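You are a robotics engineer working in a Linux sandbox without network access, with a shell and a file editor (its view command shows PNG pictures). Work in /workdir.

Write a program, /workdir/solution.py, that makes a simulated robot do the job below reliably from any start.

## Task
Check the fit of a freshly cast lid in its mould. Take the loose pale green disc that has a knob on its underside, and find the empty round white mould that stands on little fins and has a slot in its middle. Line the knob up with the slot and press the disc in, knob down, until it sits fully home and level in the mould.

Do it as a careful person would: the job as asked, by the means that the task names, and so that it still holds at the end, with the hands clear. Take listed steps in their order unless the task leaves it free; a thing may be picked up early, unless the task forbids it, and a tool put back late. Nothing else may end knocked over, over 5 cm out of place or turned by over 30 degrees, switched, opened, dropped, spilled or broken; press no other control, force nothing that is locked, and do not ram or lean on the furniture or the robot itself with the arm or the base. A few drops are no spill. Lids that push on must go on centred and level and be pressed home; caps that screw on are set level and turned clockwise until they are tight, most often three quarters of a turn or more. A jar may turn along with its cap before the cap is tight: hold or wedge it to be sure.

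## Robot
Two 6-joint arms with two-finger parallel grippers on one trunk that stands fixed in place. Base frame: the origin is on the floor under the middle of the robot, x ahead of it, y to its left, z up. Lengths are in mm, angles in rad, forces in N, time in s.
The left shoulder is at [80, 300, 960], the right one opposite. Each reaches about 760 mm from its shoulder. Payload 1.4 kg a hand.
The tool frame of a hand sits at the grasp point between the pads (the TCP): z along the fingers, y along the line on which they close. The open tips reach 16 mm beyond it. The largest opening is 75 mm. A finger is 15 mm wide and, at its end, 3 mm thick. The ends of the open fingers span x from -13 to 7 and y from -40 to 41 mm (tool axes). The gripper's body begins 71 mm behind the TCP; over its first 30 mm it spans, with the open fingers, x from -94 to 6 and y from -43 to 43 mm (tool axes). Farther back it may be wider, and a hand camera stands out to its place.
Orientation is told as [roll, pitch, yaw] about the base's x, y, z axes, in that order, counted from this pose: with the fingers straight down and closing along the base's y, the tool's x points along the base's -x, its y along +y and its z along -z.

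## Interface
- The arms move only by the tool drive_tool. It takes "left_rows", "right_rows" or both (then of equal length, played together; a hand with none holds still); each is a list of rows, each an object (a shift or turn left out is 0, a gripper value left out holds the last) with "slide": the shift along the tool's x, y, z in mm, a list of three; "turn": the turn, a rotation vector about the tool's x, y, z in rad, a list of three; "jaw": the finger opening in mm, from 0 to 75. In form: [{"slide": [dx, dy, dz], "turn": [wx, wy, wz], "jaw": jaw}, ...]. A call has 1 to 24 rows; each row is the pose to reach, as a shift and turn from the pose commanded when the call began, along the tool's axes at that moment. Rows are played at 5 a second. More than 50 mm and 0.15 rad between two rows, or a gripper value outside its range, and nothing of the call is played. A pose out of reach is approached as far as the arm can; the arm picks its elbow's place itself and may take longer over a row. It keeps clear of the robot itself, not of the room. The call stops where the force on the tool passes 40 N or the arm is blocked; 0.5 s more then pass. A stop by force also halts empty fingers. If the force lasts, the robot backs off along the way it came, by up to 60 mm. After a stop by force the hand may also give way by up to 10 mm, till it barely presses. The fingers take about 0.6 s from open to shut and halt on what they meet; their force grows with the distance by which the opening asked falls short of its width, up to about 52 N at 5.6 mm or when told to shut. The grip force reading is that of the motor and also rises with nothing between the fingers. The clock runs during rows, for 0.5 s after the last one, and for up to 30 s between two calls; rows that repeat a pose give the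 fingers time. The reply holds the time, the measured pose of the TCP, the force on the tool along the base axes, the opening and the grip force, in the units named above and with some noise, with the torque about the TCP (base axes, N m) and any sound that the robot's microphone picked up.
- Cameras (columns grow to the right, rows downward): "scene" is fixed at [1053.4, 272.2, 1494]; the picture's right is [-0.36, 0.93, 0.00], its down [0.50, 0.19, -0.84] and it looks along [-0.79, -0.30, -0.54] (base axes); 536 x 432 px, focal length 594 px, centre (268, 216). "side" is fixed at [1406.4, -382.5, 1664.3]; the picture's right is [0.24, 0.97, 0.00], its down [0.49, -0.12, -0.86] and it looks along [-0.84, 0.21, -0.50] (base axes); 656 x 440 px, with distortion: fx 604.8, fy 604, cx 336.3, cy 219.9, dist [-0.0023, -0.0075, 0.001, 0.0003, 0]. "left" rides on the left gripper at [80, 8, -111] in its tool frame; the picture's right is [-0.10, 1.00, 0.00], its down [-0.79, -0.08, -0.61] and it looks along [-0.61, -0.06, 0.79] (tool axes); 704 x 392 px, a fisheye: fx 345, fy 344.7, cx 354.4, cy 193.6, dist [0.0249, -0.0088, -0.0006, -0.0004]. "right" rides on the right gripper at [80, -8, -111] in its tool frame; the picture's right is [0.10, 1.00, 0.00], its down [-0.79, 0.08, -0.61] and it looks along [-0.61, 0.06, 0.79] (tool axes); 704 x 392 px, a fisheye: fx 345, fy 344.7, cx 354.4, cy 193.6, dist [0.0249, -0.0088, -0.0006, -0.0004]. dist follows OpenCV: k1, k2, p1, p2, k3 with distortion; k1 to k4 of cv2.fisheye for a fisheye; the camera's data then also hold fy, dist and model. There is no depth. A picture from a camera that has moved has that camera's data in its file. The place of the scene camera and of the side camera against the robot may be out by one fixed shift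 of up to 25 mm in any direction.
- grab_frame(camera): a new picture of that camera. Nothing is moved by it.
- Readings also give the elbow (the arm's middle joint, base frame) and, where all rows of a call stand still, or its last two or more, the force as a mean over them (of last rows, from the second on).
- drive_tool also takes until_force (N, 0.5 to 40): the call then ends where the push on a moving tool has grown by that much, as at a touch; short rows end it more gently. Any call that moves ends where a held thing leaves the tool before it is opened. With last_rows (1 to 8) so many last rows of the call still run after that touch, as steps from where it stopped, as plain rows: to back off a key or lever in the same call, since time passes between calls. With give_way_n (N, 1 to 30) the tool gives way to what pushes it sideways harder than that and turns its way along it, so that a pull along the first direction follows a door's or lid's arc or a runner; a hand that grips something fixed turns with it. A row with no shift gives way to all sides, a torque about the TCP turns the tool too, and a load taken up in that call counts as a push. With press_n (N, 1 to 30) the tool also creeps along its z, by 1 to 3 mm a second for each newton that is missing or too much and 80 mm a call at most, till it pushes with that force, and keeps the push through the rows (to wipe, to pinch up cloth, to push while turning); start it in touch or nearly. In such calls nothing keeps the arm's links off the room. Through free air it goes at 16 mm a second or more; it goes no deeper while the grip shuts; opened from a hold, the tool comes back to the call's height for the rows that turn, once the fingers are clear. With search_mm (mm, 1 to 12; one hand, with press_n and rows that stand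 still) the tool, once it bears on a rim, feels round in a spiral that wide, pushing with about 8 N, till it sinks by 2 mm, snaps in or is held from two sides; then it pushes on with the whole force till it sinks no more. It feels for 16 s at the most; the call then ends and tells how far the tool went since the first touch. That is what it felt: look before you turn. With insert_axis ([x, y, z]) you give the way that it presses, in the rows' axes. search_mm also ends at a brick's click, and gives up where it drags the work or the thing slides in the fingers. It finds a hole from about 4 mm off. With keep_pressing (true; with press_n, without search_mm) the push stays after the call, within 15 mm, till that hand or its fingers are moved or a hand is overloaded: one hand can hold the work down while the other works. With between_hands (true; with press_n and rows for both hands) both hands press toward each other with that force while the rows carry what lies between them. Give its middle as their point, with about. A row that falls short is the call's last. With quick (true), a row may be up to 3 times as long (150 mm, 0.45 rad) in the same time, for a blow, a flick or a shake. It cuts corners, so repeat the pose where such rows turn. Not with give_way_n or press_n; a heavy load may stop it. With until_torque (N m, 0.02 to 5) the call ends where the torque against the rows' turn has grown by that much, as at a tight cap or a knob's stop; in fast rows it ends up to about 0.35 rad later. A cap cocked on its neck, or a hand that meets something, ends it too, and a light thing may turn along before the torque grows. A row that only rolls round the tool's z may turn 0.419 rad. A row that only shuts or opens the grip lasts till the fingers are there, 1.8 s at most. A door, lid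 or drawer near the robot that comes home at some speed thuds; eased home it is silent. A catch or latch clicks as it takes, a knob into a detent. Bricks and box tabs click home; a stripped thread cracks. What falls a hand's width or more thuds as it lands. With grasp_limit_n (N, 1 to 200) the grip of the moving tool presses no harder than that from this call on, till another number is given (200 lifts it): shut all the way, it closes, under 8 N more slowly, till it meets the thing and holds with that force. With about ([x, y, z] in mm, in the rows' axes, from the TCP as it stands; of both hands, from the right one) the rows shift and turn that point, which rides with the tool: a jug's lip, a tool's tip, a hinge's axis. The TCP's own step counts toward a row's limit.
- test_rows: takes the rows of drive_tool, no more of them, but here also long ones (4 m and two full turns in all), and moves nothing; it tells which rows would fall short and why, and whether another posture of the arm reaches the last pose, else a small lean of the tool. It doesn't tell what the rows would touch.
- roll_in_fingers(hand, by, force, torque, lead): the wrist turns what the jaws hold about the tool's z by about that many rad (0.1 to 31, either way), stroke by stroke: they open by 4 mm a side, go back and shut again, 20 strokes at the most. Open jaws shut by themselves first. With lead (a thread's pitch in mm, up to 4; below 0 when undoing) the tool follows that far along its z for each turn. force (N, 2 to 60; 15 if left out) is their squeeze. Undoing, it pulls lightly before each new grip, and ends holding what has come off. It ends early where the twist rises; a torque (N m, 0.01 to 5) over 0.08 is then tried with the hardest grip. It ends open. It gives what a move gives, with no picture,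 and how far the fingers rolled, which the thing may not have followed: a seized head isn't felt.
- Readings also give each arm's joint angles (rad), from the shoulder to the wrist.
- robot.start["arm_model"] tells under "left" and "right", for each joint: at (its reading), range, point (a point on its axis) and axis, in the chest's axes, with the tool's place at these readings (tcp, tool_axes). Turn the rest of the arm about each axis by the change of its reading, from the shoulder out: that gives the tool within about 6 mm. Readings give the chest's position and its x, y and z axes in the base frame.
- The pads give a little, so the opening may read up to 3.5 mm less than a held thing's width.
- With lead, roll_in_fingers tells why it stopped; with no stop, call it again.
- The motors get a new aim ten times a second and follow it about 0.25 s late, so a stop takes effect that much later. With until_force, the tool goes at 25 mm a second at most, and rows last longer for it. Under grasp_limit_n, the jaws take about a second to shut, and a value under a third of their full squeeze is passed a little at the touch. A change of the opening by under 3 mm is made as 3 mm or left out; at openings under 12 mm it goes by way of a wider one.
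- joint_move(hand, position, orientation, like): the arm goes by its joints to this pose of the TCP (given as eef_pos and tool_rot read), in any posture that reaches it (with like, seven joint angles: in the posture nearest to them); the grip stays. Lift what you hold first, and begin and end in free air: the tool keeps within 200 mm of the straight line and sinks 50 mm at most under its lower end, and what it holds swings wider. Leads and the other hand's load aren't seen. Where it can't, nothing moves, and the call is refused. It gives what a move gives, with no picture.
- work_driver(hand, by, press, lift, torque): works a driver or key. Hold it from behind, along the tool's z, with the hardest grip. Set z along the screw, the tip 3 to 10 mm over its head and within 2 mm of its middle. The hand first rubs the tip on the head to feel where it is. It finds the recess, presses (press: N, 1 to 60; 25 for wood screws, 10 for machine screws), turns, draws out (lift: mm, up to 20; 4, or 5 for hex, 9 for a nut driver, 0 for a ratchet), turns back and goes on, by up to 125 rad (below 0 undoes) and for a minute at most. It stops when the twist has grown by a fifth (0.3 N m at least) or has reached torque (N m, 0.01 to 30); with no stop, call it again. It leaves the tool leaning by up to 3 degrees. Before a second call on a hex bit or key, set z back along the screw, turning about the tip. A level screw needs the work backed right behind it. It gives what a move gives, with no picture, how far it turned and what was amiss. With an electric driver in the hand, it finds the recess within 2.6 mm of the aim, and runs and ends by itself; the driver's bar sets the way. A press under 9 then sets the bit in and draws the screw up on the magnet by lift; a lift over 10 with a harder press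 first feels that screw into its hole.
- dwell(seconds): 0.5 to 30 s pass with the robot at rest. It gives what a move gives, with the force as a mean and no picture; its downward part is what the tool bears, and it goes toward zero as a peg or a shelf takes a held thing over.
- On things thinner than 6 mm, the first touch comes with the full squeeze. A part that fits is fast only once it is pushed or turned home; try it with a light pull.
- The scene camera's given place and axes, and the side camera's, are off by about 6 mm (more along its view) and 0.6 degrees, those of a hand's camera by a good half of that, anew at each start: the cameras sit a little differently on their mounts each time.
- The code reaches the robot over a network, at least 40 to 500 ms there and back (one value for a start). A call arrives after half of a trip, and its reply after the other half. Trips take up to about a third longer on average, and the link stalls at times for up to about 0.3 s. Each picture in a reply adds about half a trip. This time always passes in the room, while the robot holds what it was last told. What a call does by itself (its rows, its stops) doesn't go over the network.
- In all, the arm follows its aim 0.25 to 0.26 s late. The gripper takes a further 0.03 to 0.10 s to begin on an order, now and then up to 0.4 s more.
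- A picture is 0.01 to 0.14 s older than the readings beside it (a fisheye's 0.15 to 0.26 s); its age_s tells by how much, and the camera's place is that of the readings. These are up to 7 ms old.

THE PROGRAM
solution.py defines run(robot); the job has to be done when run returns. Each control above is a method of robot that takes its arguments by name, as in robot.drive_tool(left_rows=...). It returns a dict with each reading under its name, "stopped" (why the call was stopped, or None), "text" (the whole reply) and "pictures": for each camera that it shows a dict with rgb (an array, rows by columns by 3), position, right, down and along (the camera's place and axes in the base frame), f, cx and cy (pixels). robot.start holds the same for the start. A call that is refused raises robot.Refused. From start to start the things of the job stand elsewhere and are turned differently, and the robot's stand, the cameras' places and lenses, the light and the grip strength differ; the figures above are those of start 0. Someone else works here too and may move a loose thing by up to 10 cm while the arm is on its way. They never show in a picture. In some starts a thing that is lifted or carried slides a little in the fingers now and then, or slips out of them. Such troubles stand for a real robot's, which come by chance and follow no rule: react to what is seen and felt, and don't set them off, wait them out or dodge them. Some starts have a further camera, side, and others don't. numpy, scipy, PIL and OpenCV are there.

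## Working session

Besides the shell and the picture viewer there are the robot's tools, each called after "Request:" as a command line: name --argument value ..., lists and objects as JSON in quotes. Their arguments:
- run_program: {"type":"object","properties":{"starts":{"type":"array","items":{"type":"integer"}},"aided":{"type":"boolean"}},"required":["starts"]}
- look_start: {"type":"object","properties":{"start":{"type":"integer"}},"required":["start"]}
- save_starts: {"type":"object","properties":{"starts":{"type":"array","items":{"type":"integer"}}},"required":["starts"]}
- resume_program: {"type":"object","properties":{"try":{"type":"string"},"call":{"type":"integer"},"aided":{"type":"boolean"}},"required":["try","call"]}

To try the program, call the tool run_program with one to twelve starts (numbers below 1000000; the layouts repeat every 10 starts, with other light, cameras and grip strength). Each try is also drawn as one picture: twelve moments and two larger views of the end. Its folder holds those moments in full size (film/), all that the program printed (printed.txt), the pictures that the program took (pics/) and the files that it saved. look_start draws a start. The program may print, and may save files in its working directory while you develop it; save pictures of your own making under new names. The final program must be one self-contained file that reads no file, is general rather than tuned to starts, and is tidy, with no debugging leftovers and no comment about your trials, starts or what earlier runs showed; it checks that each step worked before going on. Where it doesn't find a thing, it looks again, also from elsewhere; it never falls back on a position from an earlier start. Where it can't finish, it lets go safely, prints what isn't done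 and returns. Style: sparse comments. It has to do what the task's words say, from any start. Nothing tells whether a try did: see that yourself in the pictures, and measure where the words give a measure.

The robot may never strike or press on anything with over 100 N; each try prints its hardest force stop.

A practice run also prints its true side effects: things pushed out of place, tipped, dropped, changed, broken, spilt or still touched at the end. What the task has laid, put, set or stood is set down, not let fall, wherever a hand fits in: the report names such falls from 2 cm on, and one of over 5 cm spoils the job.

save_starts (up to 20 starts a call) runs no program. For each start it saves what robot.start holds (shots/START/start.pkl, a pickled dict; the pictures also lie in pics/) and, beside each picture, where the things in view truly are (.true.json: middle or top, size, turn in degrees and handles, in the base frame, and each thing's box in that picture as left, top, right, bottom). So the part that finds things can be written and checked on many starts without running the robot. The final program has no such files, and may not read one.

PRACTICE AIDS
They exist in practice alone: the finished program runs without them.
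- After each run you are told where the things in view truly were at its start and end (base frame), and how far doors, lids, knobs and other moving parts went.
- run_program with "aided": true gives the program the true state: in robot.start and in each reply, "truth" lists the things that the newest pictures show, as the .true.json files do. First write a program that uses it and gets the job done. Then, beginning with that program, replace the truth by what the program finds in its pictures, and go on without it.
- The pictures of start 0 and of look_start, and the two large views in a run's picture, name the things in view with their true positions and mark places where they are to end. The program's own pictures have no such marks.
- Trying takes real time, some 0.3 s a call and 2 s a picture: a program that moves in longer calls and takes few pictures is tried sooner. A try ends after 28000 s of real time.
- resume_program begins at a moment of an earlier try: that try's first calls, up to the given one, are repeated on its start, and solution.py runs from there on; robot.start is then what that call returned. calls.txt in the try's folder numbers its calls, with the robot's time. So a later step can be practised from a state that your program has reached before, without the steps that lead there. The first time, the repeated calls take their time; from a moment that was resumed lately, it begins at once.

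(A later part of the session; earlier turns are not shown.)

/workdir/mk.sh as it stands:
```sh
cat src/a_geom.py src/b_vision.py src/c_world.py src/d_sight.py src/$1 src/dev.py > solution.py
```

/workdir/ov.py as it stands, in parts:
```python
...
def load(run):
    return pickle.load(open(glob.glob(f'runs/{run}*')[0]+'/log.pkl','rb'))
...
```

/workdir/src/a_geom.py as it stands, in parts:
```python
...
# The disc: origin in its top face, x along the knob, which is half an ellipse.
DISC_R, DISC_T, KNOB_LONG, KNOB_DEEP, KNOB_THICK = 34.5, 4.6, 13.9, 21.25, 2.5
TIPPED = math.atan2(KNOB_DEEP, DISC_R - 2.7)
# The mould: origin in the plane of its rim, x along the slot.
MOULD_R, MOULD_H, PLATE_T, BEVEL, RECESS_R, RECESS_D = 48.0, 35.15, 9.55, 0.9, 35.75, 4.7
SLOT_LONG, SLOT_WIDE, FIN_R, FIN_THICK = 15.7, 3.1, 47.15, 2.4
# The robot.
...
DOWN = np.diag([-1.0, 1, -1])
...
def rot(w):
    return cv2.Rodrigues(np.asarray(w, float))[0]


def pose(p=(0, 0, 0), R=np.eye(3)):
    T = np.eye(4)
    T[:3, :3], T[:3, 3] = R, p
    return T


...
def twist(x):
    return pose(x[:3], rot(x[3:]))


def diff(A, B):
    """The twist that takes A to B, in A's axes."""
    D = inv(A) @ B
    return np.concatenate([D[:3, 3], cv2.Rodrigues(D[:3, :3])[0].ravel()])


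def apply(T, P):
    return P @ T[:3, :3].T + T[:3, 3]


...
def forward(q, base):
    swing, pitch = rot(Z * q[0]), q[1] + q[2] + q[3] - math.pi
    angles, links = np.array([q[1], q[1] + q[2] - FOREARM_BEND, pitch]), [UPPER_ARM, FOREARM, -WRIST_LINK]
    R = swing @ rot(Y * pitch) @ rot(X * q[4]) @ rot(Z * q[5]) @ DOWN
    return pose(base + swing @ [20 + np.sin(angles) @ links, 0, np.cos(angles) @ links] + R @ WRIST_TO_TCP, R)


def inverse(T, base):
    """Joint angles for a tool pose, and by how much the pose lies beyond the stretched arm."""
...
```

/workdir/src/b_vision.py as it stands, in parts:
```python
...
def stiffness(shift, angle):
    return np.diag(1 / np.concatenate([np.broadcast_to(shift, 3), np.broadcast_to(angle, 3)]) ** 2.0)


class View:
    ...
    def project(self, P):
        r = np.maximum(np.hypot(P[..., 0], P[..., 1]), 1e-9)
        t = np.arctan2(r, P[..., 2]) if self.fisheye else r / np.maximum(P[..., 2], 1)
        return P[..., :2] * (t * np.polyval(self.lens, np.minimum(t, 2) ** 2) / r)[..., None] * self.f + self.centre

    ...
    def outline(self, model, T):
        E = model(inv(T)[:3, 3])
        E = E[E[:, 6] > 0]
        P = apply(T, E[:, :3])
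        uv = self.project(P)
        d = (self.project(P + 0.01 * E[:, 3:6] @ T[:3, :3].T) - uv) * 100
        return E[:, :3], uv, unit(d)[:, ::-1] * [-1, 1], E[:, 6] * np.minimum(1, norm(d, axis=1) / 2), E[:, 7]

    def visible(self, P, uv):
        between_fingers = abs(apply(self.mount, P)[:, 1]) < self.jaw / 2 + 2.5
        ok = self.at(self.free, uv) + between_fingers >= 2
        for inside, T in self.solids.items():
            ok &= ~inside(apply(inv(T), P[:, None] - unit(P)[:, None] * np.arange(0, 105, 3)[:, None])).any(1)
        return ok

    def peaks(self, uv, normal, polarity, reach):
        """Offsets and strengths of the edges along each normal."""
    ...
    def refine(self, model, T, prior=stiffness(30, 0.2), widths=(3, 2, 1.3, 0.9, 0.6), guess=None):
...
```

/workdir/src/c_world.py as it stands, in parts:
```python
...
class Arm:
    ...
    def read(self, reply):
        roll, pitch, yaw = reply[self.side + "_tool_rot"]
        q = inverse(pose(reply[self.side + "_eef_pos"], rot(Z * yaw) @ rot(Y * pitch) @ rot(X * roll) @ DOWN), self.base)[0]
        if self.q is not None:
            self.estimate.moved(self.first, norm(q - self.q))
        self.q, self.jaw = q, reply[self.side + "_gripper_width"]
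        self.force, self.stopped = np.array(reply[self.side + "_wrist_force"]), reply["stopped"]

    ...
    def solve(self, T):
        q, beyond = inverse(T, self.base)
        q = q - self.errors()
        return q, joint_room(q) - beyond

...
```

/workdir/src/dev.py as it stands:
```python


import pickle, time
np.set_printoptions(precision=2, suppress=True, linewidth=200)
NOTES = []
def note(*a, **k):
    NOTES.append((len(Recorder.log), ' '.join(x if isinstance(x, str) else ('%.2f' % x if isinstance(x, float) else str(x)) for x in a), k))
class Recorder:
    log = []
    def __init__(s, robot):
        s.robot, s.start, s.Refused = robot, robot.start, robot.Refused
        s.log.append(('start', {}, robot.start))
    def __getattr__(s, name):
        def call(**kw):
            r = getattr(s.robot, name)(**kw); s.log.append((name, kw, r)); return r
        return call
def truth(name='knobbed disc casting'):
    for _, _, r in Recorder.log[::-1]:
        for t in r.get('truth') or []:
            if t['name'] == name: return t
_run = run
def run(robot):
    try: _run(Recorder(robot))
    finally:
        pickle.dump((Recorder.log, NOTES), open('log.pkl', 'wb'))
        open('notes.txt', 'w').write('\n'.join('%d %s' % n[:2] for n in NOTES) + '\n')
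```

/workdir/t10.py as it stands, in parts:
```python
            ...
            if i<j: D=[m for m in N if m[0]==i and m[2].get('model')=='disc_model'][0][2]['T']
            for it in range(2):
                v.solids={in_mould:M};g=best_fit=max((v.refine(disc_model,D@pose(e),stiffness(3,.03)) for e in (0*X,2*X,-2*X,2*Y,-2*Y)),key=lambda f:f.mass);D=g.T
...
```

```bash
cd /workdir && cat > t11.py <<'E'
from ov import *
np.set_printoptions(precision=2,suppress=True,linewidth=200)
for run in ('007_start2','008_start2','008_start4','008_start8'):
    L,N=load(run);T={t['name']:t for t in L[0][2]['truth']}
    d=np.array(T['knobbed disc casting']['centre'][:2]+[925.9]);m=np.array(T['mould knob small']['top'][:2]+[935.])
    for n in N:
        if n[2].get('model')!='plate_model': continue
        M=[x for x in N if x[0]==n[0] and x[2].get('model')=='mould_model']
        if not M or float(M[0][1].split()[2])<.5: continue
        a,b=n[2]['T'][:3,3]*1.0255,M[0][2]['T'][:3,3]
        print(run,n[0],n[1][11:32],M[0][1][11:32],norm(a).round(),norm(b).round(),'true/meas %.4f'%(norm(d-m)/norm(a-b)),'dz %.1f'%apply(inv(M[0][2]['T']),a)[2])
E
python t11.py
```

```text
007_start2 3  score 0.43 seen 1.00  score 0.73 seen 0.83 291.0 372.0 true/meas 0.9931 dz -8.8
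007_start2 7  score 0.60 seen 1.00  score 0.73 seen 1.00 221.0 254.0 true/meas 0.9929 dz -9.0
008_start2 6  score 0.33 seen 1.00  score 0.67 seen 0.94 329.0 380.0 true/meas 0.8840 dz 80.8
008_start2 10  score 0.73 seen 1.00  score 0.65 seen 1.00 222.0 253.0 true/meas 0.9908 dz -8.2
008_start4 6  score 0.47 seen 1.00  score 0.76 seen 0.97 269.0 273.0 true/meas 0.9937 dz -4.5
008_start4 8  score 0.67 seen 1.00  score 0.73 seen 1.00 204.0 290.0 true/meas 0.9890 dz -7.1
008_start4 10  score 0.65 seen 1.00  score 0.50 seen 0.10 210.0 131.0 true/meas 0.9867 dz -11.6
008_start8 6  score 0.68 seen 1.00  score 0.73 seen 1.00 281.0 369.0 true/meas 0.9852 dz -6.8
008_start8 8  score 0.74 seen 1.00  score 0.70 seen 0.52 214.0 363.0 true/meas 1.0049 dz -8.9
008_start8 10  score 0.69 seen 1.00  score 0.65 seen 0.80 215.0 243.0 true/meas 0.9930 dz -9.0
```

```bash
cd /workdir && cat > t12.py <<'E'
import ov
from ov import *
G=ov.__dict__
np.set_printoptions(precision=2,suppress=True,linewidth=200)
def setp(k,v):
    G[k]=v;G['ARCH']=np.array([[G['KNOB_LONG']*math.cos(a),0,-G['DISC_T']-G['KNOB_DEEP']*math.sin(a)] for a in np.linspace(0,math.pi,41)])
sd,sm=35/34.5,47.5/48
for k in 'DISC_R DISC_T KNOB_LONG KNOB_DEEP KNOB_THICK'.split(): setp(k,G[k]*sd)
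for k in 'MOULD_R MOULD_H PLATE_T BEVEL RECESS_R RECESS_D SLOT_LONG SLOT_WIDE FIN_R FIN_THICK'.split(): setp(k,G[k]*sm)
D={'disc_model':[],'mould_model':[]}
for run in ('007_start2','008_start2','008_start4','008_start8'):
    L,N=load(run)
    for i in sorted({n[0] for n in N}):
        F={}
        for n in N:
            if n[0]==i and 'T' in n[2] and not n[1].startswith('OBS'):
                T=n[2]['T'].copy();T[:3,3]*=sm if n[2]['model']=='mould_model' else sd;F[n[2]['model']]=T
        for m,T in F.items():
            if m not in D or (m=='disc_model' and i%4>1): continue
            v=View(list(L[i-1][2]['pictures'].values())[0])
            if m=='mould_model' and 'disc_model' in F: v.solids={in_disc:F['disc_model']}
            if m=='disc_model' and 'mould_model' in F: v.solids={in_mould:F['mould_model']}
            f=v.refine(G[m],T,stiffness(3,.03))
            if f.score>.45 and f.seen>.7: D[m].append([v,f.T])
def bundle(m,keys):
    model=G[m];print(len(D[m]))
    for it in range(3):
        A=0;b=0;sc=[]
        for e in D[m]:
            v=e[0];f=v.refine(model,e[1],stiffness(3,.03),(1.5,1,.7));T=e[1]=f.T;sc.append(f.score)
            P,uv,n,w,pol=v.outline(model,T);idx=np.flatnonzero(model(inv(T)[:3,3])[:,6]>0);w=w*v.visible(apply(T,P),uv)
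            o,s=v.peaks(uv,n,pol,4);mt=s*np.exp(-.5*(o/1.)**2);tot=mt.sum(1);tg=uv+n*((mt*o).sum(1)/(tot+1e-9))[:,None];W=np.sqrt(w*tot/(tot+.25));eye=inv(T)[:3,3]
            res=lambda T:((v.project(apply(T,model(eye)[idx,:3]))-tg)*n).sum(1)*W
            r=res(T);Jp=np.stack([(res(T@twist(d*1e-4))-r)/1e-4 for d in np.eye(6)],1);Js=[]
            for k in keys:
                x=G[k];setp(k,x+1e-3);Js.append((res(T)-r)/1e-3);setp(k,x)
            Js=np.array(Js).T;Js-=Jp@np.linalg.lstsq(Jp,Js,rcond=None)[0];A=A+Js.T@Js;b=b-Js.T@r
        for k,x in zip(keys,np.linalg.solve(A+np.eye(len(keys)),b)): setp(k,G[k]+x*1.2)
        print('%.3f'%np.mean(sc),{k:round(float(G[k]),2) for k in keys})
bundle('disc_model','DISC_T KNOB_LONG KNOB_DEEP KNOB_THICK'.split())
bundle('mould_model','MOULD_H PLATE_T BEVEL RECESS_R RECESS_D SLOT_LONG SLOT_WIDE FIN_R FIN_THICK'.split())
E
python t12.py; python ov.py 008_start2 2.4 54r 55r 57r 64r 65r 66r 2>&1 | tail -1; tail -5 runs/008_start2/calls.txt
```

```text
25
0.605 {'DISC_T': 4.51, 'KNOB_LONG': 14.51, 'KNOB_DEEP': 21.59, 'KNOB_THICK': 2.41}
0.617 {'DISC_T': 4.47, 'KNOB_LONG': 14.54, 'KNOB_DEEP': 21.62, 'KNOB_THICK': 2.42}
0.619 {'DISC_T': 4.45, 'KNOB_LONG': 14.54, 'KNOB_DEEP': 21.63, 'KNOB_THICK': 2.42}
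41
0.592 {'MOULD_H': 34.6, 'PLATE_T': 9.26, 'BEVEL': 1.59, 'RECESS_R': 35.04, 'RECESS_D': 4.71, 'SLOT_LONG': 15.44, 'SLOT_WIDE': 3.17, 'FIN_R': 46.53, 'FIN_THICK': 2.36}
0.601 {'MOULD_H': 34.53, 'PLATE_T': 9.25, 'BEVEL': 1.8, 'RECESS_R': 35.01, 'RECESS_D': 4.7, 'SLOT_LONG': 15.42, 'SLOT_WIDE': 3.13, 'FIN_R': 46.49, 'FIN_THICK': 2.36}
0.601 {'MOULD_H': 34.51, 'PLATE_T': 9.26, 'BEVEL': 1.89, 'RECESS_R': 35.0, 'RECESS_D': 4.7, 'SLOT_LONG': 15.41, 'SLOT_WIDE': 3.13, 'FIN_R': 46.48, 'FIN_THICK': 2.36}
IndexError: list index out of range
59 82.8 s grab_frame
60 84.4 s drive_tool
61 85.9 s drive_tool
62 86.0 s grab_frame
63 86.1 s grab_frame
```

```bash
cd /workdir && python - <<'E'
s=open('src/a_geom.py').read()
s=s.replace("34.5, 4.6, 13.9, 21.25, 2.5","35.0, 4.45, 14.55, 21.6, 2.42").replace("48.0, 35.15, 9.55, 0.9, 35.75, 4.7","48.0, 34.9, 9.35, 1.9, 35.4, 4.75").replace("15.7, 3.1, 47.15, 2.4","15.6, 3.15, 47.0, 2.4")
open('src/a_geom.py','w').write(s)
E
sed -i 's/for it in range(2):/for it in range(3):/' t10.py; python t10.py | cut -c1-140;  python ov.py 008_start2 2.4 53r 54r 56r 60r 63r 64r
```

```text
008_start2 [-1.88 -1.03  4.15] [-0.91 -3.41  4.88] scale [0.43 1.03] res [ 0.05 -0.02 -0.16] 0.59 0.47 0.55 0.53 [ 0.24  0.16 -0.05] [ 0.49 
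008_start2 [-2.12 -0.92 -0.5 ] [-2.52 -1.47 -0.13] scale [0.41 0.19] res [ 0.11 -0.05 -0.38] 0.60 0.49 0.48 0.56 [-0.03  0.21  0.25] [ 0.19 
008_start2 [-2.57  1.21 -2.38] [-2.79  0.   -2.09] scale [0.61 0.44] res [ 0.05 -0.02 -0.17] 0.57 0.45 0.47 0.55 [ 0.28  0.09 -0.68] [ 0.35 
008_start4 [ 1.28 -2.11  4.57] [-1.46 -5.59  5.24] scale [0.68 1.69] res [ 0.09 -0.03  0.18] 0.61 0.66 0.45 0.64 [-0.15  0.39 -0.94] [-0.35 
008_start4 [ 1.4  -0.88 -4.34] [-1.62 -4.42 -2.97] scale [0.44 1.82] res [-0.08  0.02 -0.14] 0.63 0.54 0.44 0.69 [ 0.69  0.68 -1.45] [0.52 0
008_start4 [ 0.77  1.09 -4.85] [-2.82 -3.44 -3.5 ] scale [0.76 2.22] res [ 0.02 -0.    0.03] 0.58 0.56 0.38 0.66 [ 1.15  0.93 -2.18] [0.74 0
008_start8 [ 2.3  -0.59  4.26] [2.5  0.84 3.89] scale [0.93 0.2 ] res [-0.09 -0.08 -0.21] 0.59 0.61 0.49 0.61 [-0.66  0.1  -1.11] [-0.68 -0.
008_start8 [-0.62  2.82 -3.92] [-0.17  4.2  -4.42] scale [0.97 0.1 ] res [-0.08 -0.06 -0.17] 0.64 0.56 0.48 0.60 [-0.53  0.54 -1.22] [-0.66 
008_start8 [ 1.27  4.69 -1.88] [ 2.02  6.09 -2.54] scale [ 1.06 -0.01] res [-0.06 -0.05 -0.14] 0.62 0.54 0.50 0.63 [-0.    0.03 -1.74] [-0.2
```

View /workdir/runs/008_start2/film.png

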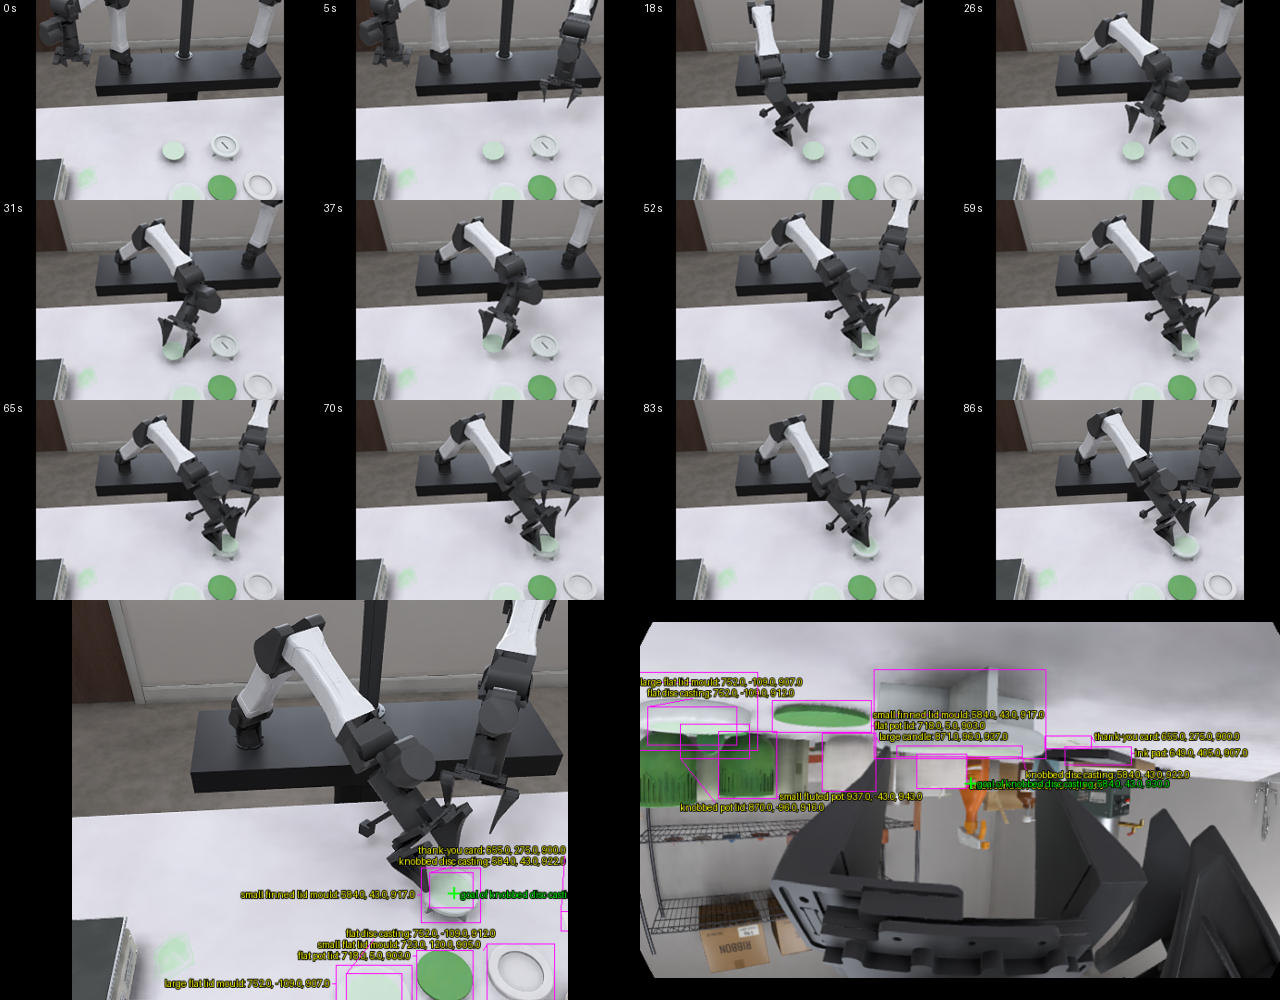

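```bash
cd /workdir && sed -i 's/35.0, 4.45, 14.55, 21.6, 2.42/35.25, 4.5, 14.65, 21.75, 2.44/' src/a_geom.py && cat > t13.py <<'E'
from ov import *
np.set_printoptions(precision=2,suppress=True,linewidth=200)
def rp(r,s):
    a=r[s+'_tool_rot'];return pose(r[s+'_eef_pos'],rot(Z*a[2])@rot(Y*a[1])@rot(X*a[0])@DOWN)
for run in ('005','006','007_start2','008_start4','008_start8'):
  L,N=load(run)
  for s,y in (('left',300),('right',-300)):
    b=np.array([60,y,960.]);C=rp(L[0][2],s);E=[];T=[]
    for name,kw,r in L[1:]:
        if name=='joint_move' or 'press_n' in kw: break
        if s+'_rows' not in kw: continue
        C=C@twist(np.r_[kw[s+'_rows'][-1]['slide'],kw[s+'_rows'][-1]['turn']]);P=rp(r,s);q=inverse(P,b)[0]
        J=np.column_stack([diff(P,forward(q+e*1e-3,b))*1e3 for e in np.eye(6)]);J=np.vstack([P[:3,:3]@J[:3]/1e3,P[:3,:3]@J[3:]])
        E.append(inverse(C,b)[0]-q);T.append(-J.T@np.r_[r[s+'_wrist_force'],r[s+'_moment']])
    if len(E)<15: continue
    E,T=np.array(E),np.array(T);out=[]
    for j in range(6):
        p=np.polyfit(E[:,j],T[:,j],1);out.append('%5.1f (r%.2f, off %.0f)'%(p[0],np.corrcoef(E[:,j],T[:,j])[0,1],-p[1]/p[0]*1e3))
    print(run,s,*out)
E
python t13.py; python - <<'E'
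from ov import *
L,N=load('008_start2')
for l in L[56:59]:
    if 'press_n' in l[1]: print(l[2]['text'][-900:]);print({k:v for k,v in l[2].items() if not k.startswith(('left','right','text','truth'))})
E
```

```text
005 right  -4.8 (r-0.03, off -7) -117.4 (r-0.35, off -1)  91.5 (r0.20, off 1) 110.9 (r0.35, off 1)   3.9 (r0.11, off 3)   0.8 (r0.05, off 1)
006 right  19.8 (r0.22, off 4)  37.8 (r0.50, off -1)  80.9 (r0.29, off -0)  68.6 (r0.31, off -1)   2.5 (r0.05, off 10)  -5.5 (r-0.24, off 6)
007_start2 right   9.1 (r0.02, off 6)  96.1 (r0.50, off 4) -55.8 (r-0.22, off -9)  69.1 (r0.34, off 2)  26.0 (r0.36, off 2)   7.7 (r0.13, off -1)
008_start4 left -26.9 (r-0.15, off -7) -14.3 (r-0.12, off 5)  47.2 (r0.25, off -6)  70.8 (r0.30, off -1)   9.1 (r0.20, off 4)  -9.2 (r-0.27, off 4)
008_start8 right  50.0 (r0.39, off 2)  85.8 (r0.41, off 0) 150.1 (r0.83, off -1)  52.5 (r0.40, off 5)  -1.4 (r-0.04, off -8)   9.4 (r0.43, off -2)
time: 80.4
left_eef_pos: [469.6, 101.0, 974.9]
left_tool_rot: [-0.005, -0.714, -0.484]
left_wrist_force: [1.1, -0.5, -0.9]
left_mean force: [0.72, -0.16, -0.17]
left_moment: [-0.01, 0.04, 0.03]
left_gripper_width: 74.9
left_finger_force: 0.1
left_joint angles: [0.443, 0.234, 0.0, 1.702, 0.492, 1.539, -0.03]
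left_elbow: [132.9, 265.1, 1217.0]
right_eef_pos: [584.0, 32.4, 931.8]
right_tool_rot: [0.115, -0.99, 0.571]
right_wrist_force: [4.5, 1.4, 2.7]
right_mean force: [2.78, 1.29, 2.61]
right_moment: [-0.05, 0.11, 0.01]
right_gripper_width: 0.0
right_finger_force: 35.1
right_joint angles: [0.525, 0.745, 0.0, 1.283, 0.129, 1.417, -0.024]
right_elbow: [232.0, -199.9, 1153.9]
right joints allow a turn about the tool's z of: [2.094, -1.92]
chest position: [0.1, -0.0, 960.2]
chest axes: [[1.0, 0.0, 0.0], [0.0, 1.0, 0.0], [0.0, 0.0, 1.0]]
{'stopped': None, 'time': 80.4, 'chest position': [0.1, -0.0, 960.2], 'chest axes': [[1.0, 0.0, 0.0], [0.0, 1.0, 0.0], [0.0, 0.0, 1.0]], 'pictures': {}}
time: 82.7
left_eef_pos: [469.6, 101.0, 974.9]
left_tool_rot: [-0.005, -0.714, -0.484]
left_wrist_force: [-0.1, 0.0, -1.1]
left_mean force: [0.76, -0.15, 0.06]
left_moment: [-0.04, 0.0, 0.0]
left_gripper_width: 74.9
left_finger_force: 0.1
left_joint angles: [0.443, 0.234, 0.0, 1.702, 0.492, 1.539, -0.03]
left_elbow: [132.9, 265.1, 1217.0]
right_eef_pos: [593.7, 38.2, 928.0]
right_tool_rot: [0.105, -1.089, 0.581]
right_wrist_force: [3.7, 1.8, 10.2]
right_mean force: [1.89, 0.69, 6.62]
right_moment: [-1.12, 1.27, 0.1]
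right_gripper_width: 0.0
right_finger_force: 35.1
right_joint angles: [0.527, 0.75, 0.0, 1.365, -0.058, 1.419, -0.024]
right_elbow: [233.0, -199.7, 1153.1]
right joints allow a turn about the tool's z of: [2.094, -1.92]
chest position: [-0.1, -0.0, 960.2]
chest axes: [[1.0, 0.0, 0.0002], [0.0, 1.0, 0.0], [-0.0002, 0.0, 1.0]]
{'stopped': None, 'time': 82.7, 'chest position': [-0.1, -0.0, 960.2], 'chest axes': [[1.0, 0.0, 0.0002], [0.0, 1.0, 0.0], [-0.0002, 0.0, 1.0]], 'pictures': {}}
```

```bash
cd /workdir; ls; cat mk.sh; cat src/a_geom.py; cat src/b_vision.py
```

```text
base.py
crops.py
e1.py
e2.py
e3.py
e3fits.pkl
feas.py
kin.py
lib0.py
mfits.pkl
mk.sh
ov.py
pics
runs
shape.py
sheet.py
shots
solution.py
src
start0
t1.py
t10.py
t11.py
t12.py
t13.py
t2.py
t3.py
t4.py
t5.py
t6.py
t7.py
t8.py
t9.py
v
vis.py
cat src/a_geom.py src/b_vision.py src/c_world.py src/d_sight.py src/$1 src/dev.py > solution.py
"""Seat the knobbed disc in its slotted mould. Lengths in mm, angles in rad, poses are 4 x 4 matrices."""
import math

import cv2
import numpy as np
from numpy.linalg import inv, norm

# The disc: origin in its top face, x along the knob, which is half an ellipse.
DISC_R, DISC_T, KNOB_LONG, KNOB_DEEP, KNOB_THICK = 35.25, 4.5, 14.65, 21.75, 2.44
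TIPPED = math.atan2(KNOB_DEEP, DISC_R - 2.7)
# The mould: origin in the plane of its rim, x along the slot.
MOULD_R, MOULD_H, PLATE_T, BEVEL, RECESS_R, RECESS_D = 48.0, 34.9, 9.35, 1.9, 35.4, 4.75
SLOT_LONG, SLOT_WIDE, FIN_R, FIN_THICK = 15.6, 3.15, 47.0, 2.4
# The robot.
UPPER_ARM, FOREARM, WRIST_LINK, FOREARM_BEND, MAX_STRETCH = 264.0, 252.2, 74.0, math.atan2(60, 245), 509.0
WRIST_TO_TCP = np.array([44, 0, 166.3])
JOINT_RANGE = np.array([[-2.5, -1.535, 0.04, -1.535, -1.535, -2.059], [2.5, 2.059, 3.05, 1.535, 1.535, 2.059]])
FINGER = np.array([[-35.7, 1.2, -20], [-6.0, -0.2, 13.2], [5.5, 0.2, 15.7], [6.75, 2.6, 15.5], [6.85, 7.55, -12.4],
                   [6.9, 21.15, -45]])
OPEN = 75.0
BENCH_GUESS = 900.0

X, Y, Z = np.eye(3)
DOWN = np.diag([-1.0, 1, -1])
deg = math.radians


def rot(w):
    return cv2.Rodrigues(np.asarray(w, float))[0]


def pose(p=(0, 0, 0), R=np.eye(3)):
    T = np.eye(4)
    T[:3, :3], T[:3, 3] = R, p
    return T


def turn(w):
    return pose(R=rot(w))


def twist(x):
    return pose(x[:3], rot(x[3:]))


def diff(A, B):
    """The twist that takes A to B, in A's axes."""
    D = inv(A) @ B
    return np.concatenate([D[:3, 3], cv2.Rodrigues(D[:3, :3])[0].ravel()])


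def apply(T, P):
    return P @ T[:3, :3].T + T[:3, 3]


def unit(v):
    return v / np.maximum(norm(v, axis=-1, keepdims=True), 1e-9)


def heading(a):
    return np.array([math.cos(a), math.sin(a), 0])


def leaning(azimuth, tilt):
    """The tool's axes with the fingers leaning out by tilt towards azimuth."""
    return rot(Z * azimuth) @ rot(-Y * tilt) @ DOWN


def slope(T):
    return math.acos(np.clip(T[2, 2], -1, 1))


def forward(q, base):
    swing, pitch = rot(Z * q[0]), q[1] + q[2] + q[3] - math.pi
    angles, links = np.array([q[1], q[1] + q[2] - FOREARM_BEND, pitch]), [UPPER_ARM, FOREARM, -WRIST_LINK]
    R = swing @ rot(Y * pitch) @ rot(X * q[4]) @ rot(Z * q[5]) @ DOWN
    return pose(base + swing @ [20 + np.sin(angles) @ links, 0, np.cos(angles) @ links] + R @ WRIST_TO_TCP, R)


def inverse(T, base):
    """Joint angles for a tool pose, and by how much the pose lies beyond the stretched arm."""
    w = T[:3, 3] - T[:3, :3] @ WRIST_TO_TCP - base
    swing = math.atan2(w[1], w[0])
    M = rot(-Z * swing) @ T[:3, :3] @ DOWN
    pitch = math.atan2(M[0, 2], M[2, 2])
    r, z = math.hypot(w[0], w[1]) - 20 + WRIST_LINK * math.sin(pitch), w[2] + WRIST_LINK * math.cos(pitch)
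    far = math.hypot(r, z)
    d = min(max(far, 20), UPPER_ARM + FOREARM - 0.01)
    shoulder = math.atan2(r, z) - math.acos((UPPER_ARM ** 2 + d * d - FOREARM ** 2) / (2 * UPPER_ARM * d))
    elbow = FOREARM_BEND + math.acos((d * d - UPPER_ARM ** 2 - FOREARM ** 2) / (2 * UPPER_ARM * FOREARM))
    return np.array([swing, shoulder, elbow, pitch - shoulder - elbow + math.pi,
                     math.asin(max(-1, min(1, -M[1, 2]))), math.atan2(M[1, 0], M[1, 1])]), max(0.0, far - d)


def joint_room(q):
    """How far the arm is from its limits, roughly in mm."""
    stretch = math.sqrt(UPPER_ARM ** 2 + FOREARM ** 2 + 2 * UPPER_ARM * FOREARM * math.cos(max(0, q[2] - FOREARM_BEND)))
    return min(MAX_STRETCH - stretch, 150 * (q - JOINT_RANGE[0]).min(), 150 * (JOINT_RANGE[1] - q).min())


# An outline model maps the eye's place to rows of point (3), tangent (3), weight and polarity.

def edge(P, T, weight=1.0, polarity=0):
    return np.column_stack([P, T, np.broadcast_to(weight, len(P)), np.full(len(P), polarity)])


def segment(a, b, n):
    a, b = np.array(a, float), np.array(b, float)
    return a + np.outer((np.arange(n) + 0.5) / n, b - a), np.tile((b - a) / n, (n, 1))


def crossing(P, eye, z):
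    """Radius at which the line of sight to P crosses the level z; nan if it doesn't."""
    s = (z - P[:, 2]) / (eye[2] - P[:, 2] + 1e-9)
    return np.where((s > 0) & (s < 1), norm((P + s[:, None] * (eye - P))[:, :2], axis=1), np.nan)


RING = np.array([heading(a) for a in (np.arange(120) + 0.5) * math.pi / 60])
ROUND = np.cross(Z, RING) * math.pi / 60
ARCH = np.array([[KNOB_LONG * math.cos(a), 0, -DISC_T - KNOB_DEEP * math.sin(a)] for a in np.linspace(0, math.pi, 41)])


def mould_model(eye):
    P = RING * RECESS_R
    far = ((P - eye) * RING).sum(1) > 0.15 * norm(eye)
    floor = P - Z * RECESS_D
    parts = [edge(P, ROUND * RECESS_R, far & (eye[2] > 8), 1),
             edge(floor, ROUND * RECESS_R, far & (crossing(floor, eye, 0) < RECESS_R - 0.3), -1)]
    corners = np.array([[1, 1, 1], [-1, 1, 1], [-1, -1, 1], [1, -1, 1], [1, 1, 1]]) * [SLOT_LONG, SLOT_WIDE, -RECESS_D]
    for i in range(4):
        P, T = segment(corners[i], corners[i + 1], 4 if i % 2 else 16)
        parts.append(edge(P, T, 1.5 * (crossing(P, eye, 0) < RECESS_R - 1), 1))
    r = MOULD_R - BEVEL
    for z, up in ((-BEVEL, 1), (BEVEL - PLATE_T, -1)):
        P = RING * r + Z * z
        a, b = ((eye - P) * RING).sum(1), (eye[2] - z) * up
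        graze = np.arctan2(b, a) - np.sign(b) * np.arccos(np.clip(BEVEL / np.hypot(a, b), 0, 1))
        P = P + BEVEL * (RING * np.cos(graze)[:, None] + np.outer(np.sin(graze) * up, Z))
        parts.append(edge(P, ROUND * r, 0.7 * ((graze > 0) & (graze < math.pi / 2))))
    parts.append(flanks(eye, MOULD_R, -BEVEL, BEVEL - PLATE_T))
    for k in range(4):
        Q = rot(Z * k * math.pi / 2)
        e = eye @ Q
        for y in (FIN_THICK, -FIN_THICK):
            for upright, (P, T) in enumerate([segment((25, y, -MOULD_H), (FIN_R, y, -MOULD_H), 10),
                                              segment((FIN_R, y, 1 - MOULD_H), (FIN_R, y, -PLATE_T - 1), 12)]):
                facing = e[1] * np.sign(y) > FIN_THICK + 2 or (upright and e[0] > FIN_R)
                behind = (e[0] < 0) & (abs(y + P[:, 0] / (P[:, 0] - e[0] + 1e-9) * (e[1] - y)) < FIN_R + 2)
                behind |= crossing(P, e, 1.5 - PLATE_T) < MOULD_R + 1
                parts.append(edge(P @ Q.T, T @ Q.T, 0.7 * (facing & ~behind)))
    return np.vstack(parts)


def flanks(eye, r, top, bottom):
    a, b = math.atan2(eye[1], eye[0]), math.acos(min(1, r / (norm(eye[:2]) + 1e-9)))
    return np.vstack([edge(*segment(p + Z * top, p + Z * bottom, 4), 1.5) for p in (r * heading(a + b), r * heading(a - b))])


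def plate_model(eye):
    P = RING * DISC_R
    near = ((eye - P) * RING).sum(1) > 0
    return np.vstack([edge(P, ROUND * DISC_R, near | (eye[2] > 0)),
                      edge(P - Z * DISC_T, ROUND * DISC_R, near | (eye[2] < -DISC_T)),
                      flanks(eye, DISC_R, -0.6, 0.6 - DISC_T)])


def knob_model(eye):
    T, parts = np.diff(ARCH, axis=0), []
    for side in (1, -1):
        P = ARCH[1:] - T / 2 + Y * side * KNOB_THICK
        face, band = eye[1] * side > KNOB_THICK, ((eye - P) * np.cross(T, Y)).sum(1) > 0
        under_plate = crossing(P, eye, -DISC_T) < DISC_R + 1
        parts.append(edge(P, T, (face | band) * np.where(face & band, 0.6, 1) * ~under_plate))
    return np.vstack(parts)


def disc_model(eye):
    return np.vstack([plate_model(eye), knob_model(eye)])


def finger_model(jaw):
    parts = []
    for side in (1, -1):
        V = (FINGER + Y * jaw / 2) * [1, side, 1]
        parts += [edge(*segment(*V[i:i + 2][::side], n), 1, -1) for i, n in enumerate((20, 6, 4, 14, 14))]
    return lambda eye: np.vstack(parts)


def in_mould(P):
    r, z = np.hypot(P[..., 0], P[..., 1]), P[..., 2]
    return (r < MOULD_R + 0.5) & (z > -PLATE_T) & (z < 0.3) & ~((r < RECESS_R - 0.3) & (z > 0.3 - RECESS_D))


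def in_disc(P):
    x, y, z = np.moveaxis(P, -1, 0)
    knob = (abs(y) < KNOB_THICK + 1.5) & (np.hypot(x / (KNOB_LONG + 1), (z + DISC_T) / (KNOB_DEEP + 1)) < 1)
    return (z < 1) & (knob | (np.hypot(x, y) < DISC_R + 1) & (z > -DISC_T - 1))


class Fit:
    """A model's pose in a camera's frame; score is the share of its visible outline that lies on edges."""

    def __init__(self, T, score=0.0, mass=0.0, seen=0.0, info=np.zeros((6, 6))):
        self.T, self.score, self.mass, self.seen, self.info = T, score, mass, seen, info


def stiffness(shift, angle):
    return np.diag(1 / np.concatenate([np.broadcast_to(shift, 3), np.broadcast_to(angle, 3)]) ** 2.0)


class View:
    PAD = 200

    def __init__(self, picture):
        self.rgb = np.asarray(picture["rgb"]).astype(np.float32)
        U, _, V = np.linalg.svd(np.column_stack([picture["right"], picture["down"], picture["along"]]))
        self.given = pose(picture["position"], U @ V)
        self.f = np.array([picture["f"], picture.get("fy", picture["f"])])
        self.centre = np.array([picture["cx"], picture["cy"]])
        self.fisheye = picture.get("model") == "fisheye"
        dist = list(picture.get("dist", [0, 0]))
        self.lens = (dist if self.fisheye else dist[:2])[::-1] + [1]
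        mix = np.array([[0.3, 0.5, 0.2], [-0.5, 1, -0.5], [0.4, 0, -0.4]], np.float32)
        self.tones = cv2.GaussianBlur(self.rgb @ mix.T, (0, 0), 0.7)
        self.gx, self.gy = cv2.Scharr(self.tones, -1, 1, 0) / 32, cv2.Scharr(self.tones, -1, 0, 1) / 32
        self.grain = 1 + 3 * float(np.median(abs(self.gx[..., 0])))
        self.free = np.zeros(self.rgb.shape[:2], np.uint8)
        self.free[3:-3, 3:-3] = 2
        self.mount, self.jaw, self.solids, self.maps = np.eye(4), 0.0, {}, None

    def project(self, P):
        r = np.maximum(np.hypot(P[..., 0], P[..., 1]), 1e-9)
        t = np.arctan2(r, P[..., 2]) if self.fisheye else r / np.maximum(P[..., 2], 1)
        return P[..., :2] * (t * np.polyval(self.lens, np.minimum(t, 2) ** 2) / r)[..., None] * self.f + self.centre

    def ray(self, uv):
        x = (uv - self.centre) / self.f
        t = d = max(norm(x), 1e-9)
        for _ in range(4):
            t = d / np.polyval(self.lens, min(t, 2) ** 2)
        t = t if self.fisheye else math.atan(t)
        return np.append(x * math.sin(t) / d, math.cos(t))

    def mask_hand(self, mount, jaw):
        """In free, 0 is out of sight, 1 a finger and 2 open view."""
        self.mount, self.jaw = mount, jaw
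        finger = np.vstack([[-45, 1, -58], FINGER, [7, 26, -58]]) + Y * jaw / 2
        body = np.array([[11, -72, -54], [11, 72, -54], [11, 72, -110], [11, -72, -110]])
        for V, value in ((finger, 1), (finger * [1, -1, 1], 1), (body, 0)):
            P = np.vstack([segment(a, b, 12)[0] for a, b in zip(V, np.roll(V, 1, 0))])
            shape = cv2.fillPoly(np.zeros_like(self.free), [np.int32(self.project(apply(inv(mount), P)))], 1)
            covered = cv2.dilate(shape, np.ones((9, 9))) > 0
            self.free[covered] = np.minimum(self.free[covered], value)

    def at(self, image, uv):
        i = np.round(uv).astype(int)
        return image[np.clip(i[..., 1], 0, image.shape[0] - 1), np.clip(i[..., 0], 0, image.shape[1] - 1)]

    def outline(self, model, T):
        E = model(inv(T)[:3, 3])
        E = E[E[:, 6] > 0]
        P = apply(T, E[:, :3])
        uv = self.project(P)
        d = (self.project(P + 0.01 * E[:, 3:6] @ T[:3, :3].T) - uv) * 100
        return E[:, :3], uv, unit(d)[:, ::-1] * [-1, 1], E[:, 6] * np.minimum(1, norm(d, axis=1) / 2), E[:, 7]

    def visible(self, P, uv):
        between_fingers = abs(apply(self.mount, P)[:, 1]) < self.jaw / 2 + 2.5
        ok = self.at(self.free, uv) + between_fingers >= 2
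        for inside, T in self.solids.items():
            ok &= ~inside(apply(inv(T), P[:, None] - unit(P)[:, None] * np.arange(0, 105, 3)[:, None])).any(1)
        return ok

    def peaks(self, uv, normal, polarity, reach):
        """Offsets and strengths of the edges along each normal."""
        d = np.arange(-reach, reach + 0.01, 0.5)
        grid = (uv[:, None] + normal[:, None] * d[:, None]).astype(np.float32)
        gx, gy = (cv2.remap(g, grid[..., 0], grid[..., 1], cv2.INTER_CUBIC) for g in (self.gx, self.gy))
        nx, ny = normal.T[:, :, None, None]
        across, along = gx * nx + gy * ny, norm(gy * nx - gx * ny, axis=2)[:, 1:-1]
        g = np.where(polarity[:, None] != 0, np.maximum(0, across[..., 0] * polarity[:, None]), norm(across, axis=2))
        left, mid, right = g[:, :-2], g[:, 1:-1], g[:, 2:]
        peak = (mid > left) & (mid >= right)
        offset = d[1:-1] + peak * 0.25 * (left - right) / np.minimum(left - 2 * mid + right, -1e-6)
        q = np.maximum(mid - 1.5 * along, 0) ** 2
        return offset, peak * q / (q + self.grain ** 2)

    def refine(self, model, T, prior=stiffness(30, 0.2), widths=(3, 2, 1.3, 0.9, 0.6), guess=None):
        guess = T if guess is None else guess
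        for width in widths:
            P, uv, normal, weight, polarity = self.outline(model, T)
            ok = self.visible(apply(T, P), uv)
            if ok.sum() < 15:
                return Fit(T)
            seen = weight[ok].sum() / weight.sum()
            P, uv, normal, weight, polarity = P[ok], uv[ok], normal[ok], weight[ok], polarity[ok]
            J = np.column_stack([((self.project(apply(T @ twist(e * 1e-4), P)) - uv) * normal).sum(1) * 1e4 for e in np.eye(6)])
            offset, strength = self.peaks(uv, normal, polarity, math.ceil(2.5 * width) + 1)
            x, back = np.zeros(6), prior @ diff(T, guess)
            for _ in range(6):
                match = strength * np.exp(-0.5 * ((offset - (J @ x)[:, None]) / width) ** 2)
                total = match.sum(1)
                W = weight * total / (total + 0.25) / max(width, 1) ** 2
                info = J.T @ (J * W[:, None])
                x = np.linalg.solve(info + prior, J.T @ (W * (match * offset).sum(1) / (total + 1e-9)) + back)
            T = T @ twist(x)
        mass = float(weight @ match.max(1))
        return Fit(T, mass / weight.sum(), mass, seen, info)

    def evidence(self, model, T, width=0.7):
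        """Outline found on edges, less a charge for outline that is missing."""
        P, uv, normal, weight, polarity = self.outline(model, T)
        if not len(P):
            return 0.0
        offset, strength = self.peaks(uv, normal, polarity, 3)
        match = (strength * np.exp(-0.5 * (offset / width) ** 2)).max(1)
        return float((weight * self.visible(apply(T, P), uv)) @ (match - 0.25))

    def edge_maps(self):
        if self.maps is None:
            self.maps = []
            for c, s, _ in (heading(k * math.pi / 12) for k in range(12)):
                across, along, row = self.gx * c + self.gy * s, norm(self.gy * c - self.gx * s, axis=2), []
                for g in (norm(across, axis=2), across[..., 0], -across[..., 0]):
                    q = np.maximum(g - 2 * along, 0) ** 2
                    q = (q / (q + self.grain ** 2) * (self.free == 2)).astype(np.float32)
                    q = cv2.GaussianBlur(cv2.dilate(q, np.ones((3, 3))), (0, 0), 1.0)
                    row.append(np.pad((q - 0.6 * cv2.blur(q, (21, 21)))[::2, ::2], self.PAD))
                self.maps.append(row)
        return self.maps

    def slide(self, model, T, reach):
        """Shift the outline over the picture, by up to reach pixels, to where it fits best."""
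        _, uv, normal, weight, polarity = self.outline(model, T)
        maps, r = self.edge_maps(), int(min(reach / 2, self.PAD / 2))
        way = np.round(np.arctan2(normal[:, 1], normal[:, 0]) * 12 / math.pi).astype(int) % 24
        kind = (polarity * np.where(way >= 12, -1, 1)).astype(int)
        votes = np.zeros((2 * r + 1, 2 * r + 1), np.float32)
        for (u, v), k, j, w in zip((np.round(uv / 2).astype(int) + self.PAD).tolist(), way % 12, kind, np.float32(weight)):
            m = maps[k][j]
            if r <= u < m.shape[1] - r and r <= v < m.shape[0] - r:
                votes += w * m[v - r:v + r + 1, u - r:u + r + 1]
        v, u = np.unravel_index(votes.argmax(), votes.shape)
        middle = self.project(T[:3, 3])
        return votes.max() / weight.sum(), turn(np.cross(self.ray(middle), self.ray(middle + [2 * (u - r), 2 * (v - r)]))) @ T
```

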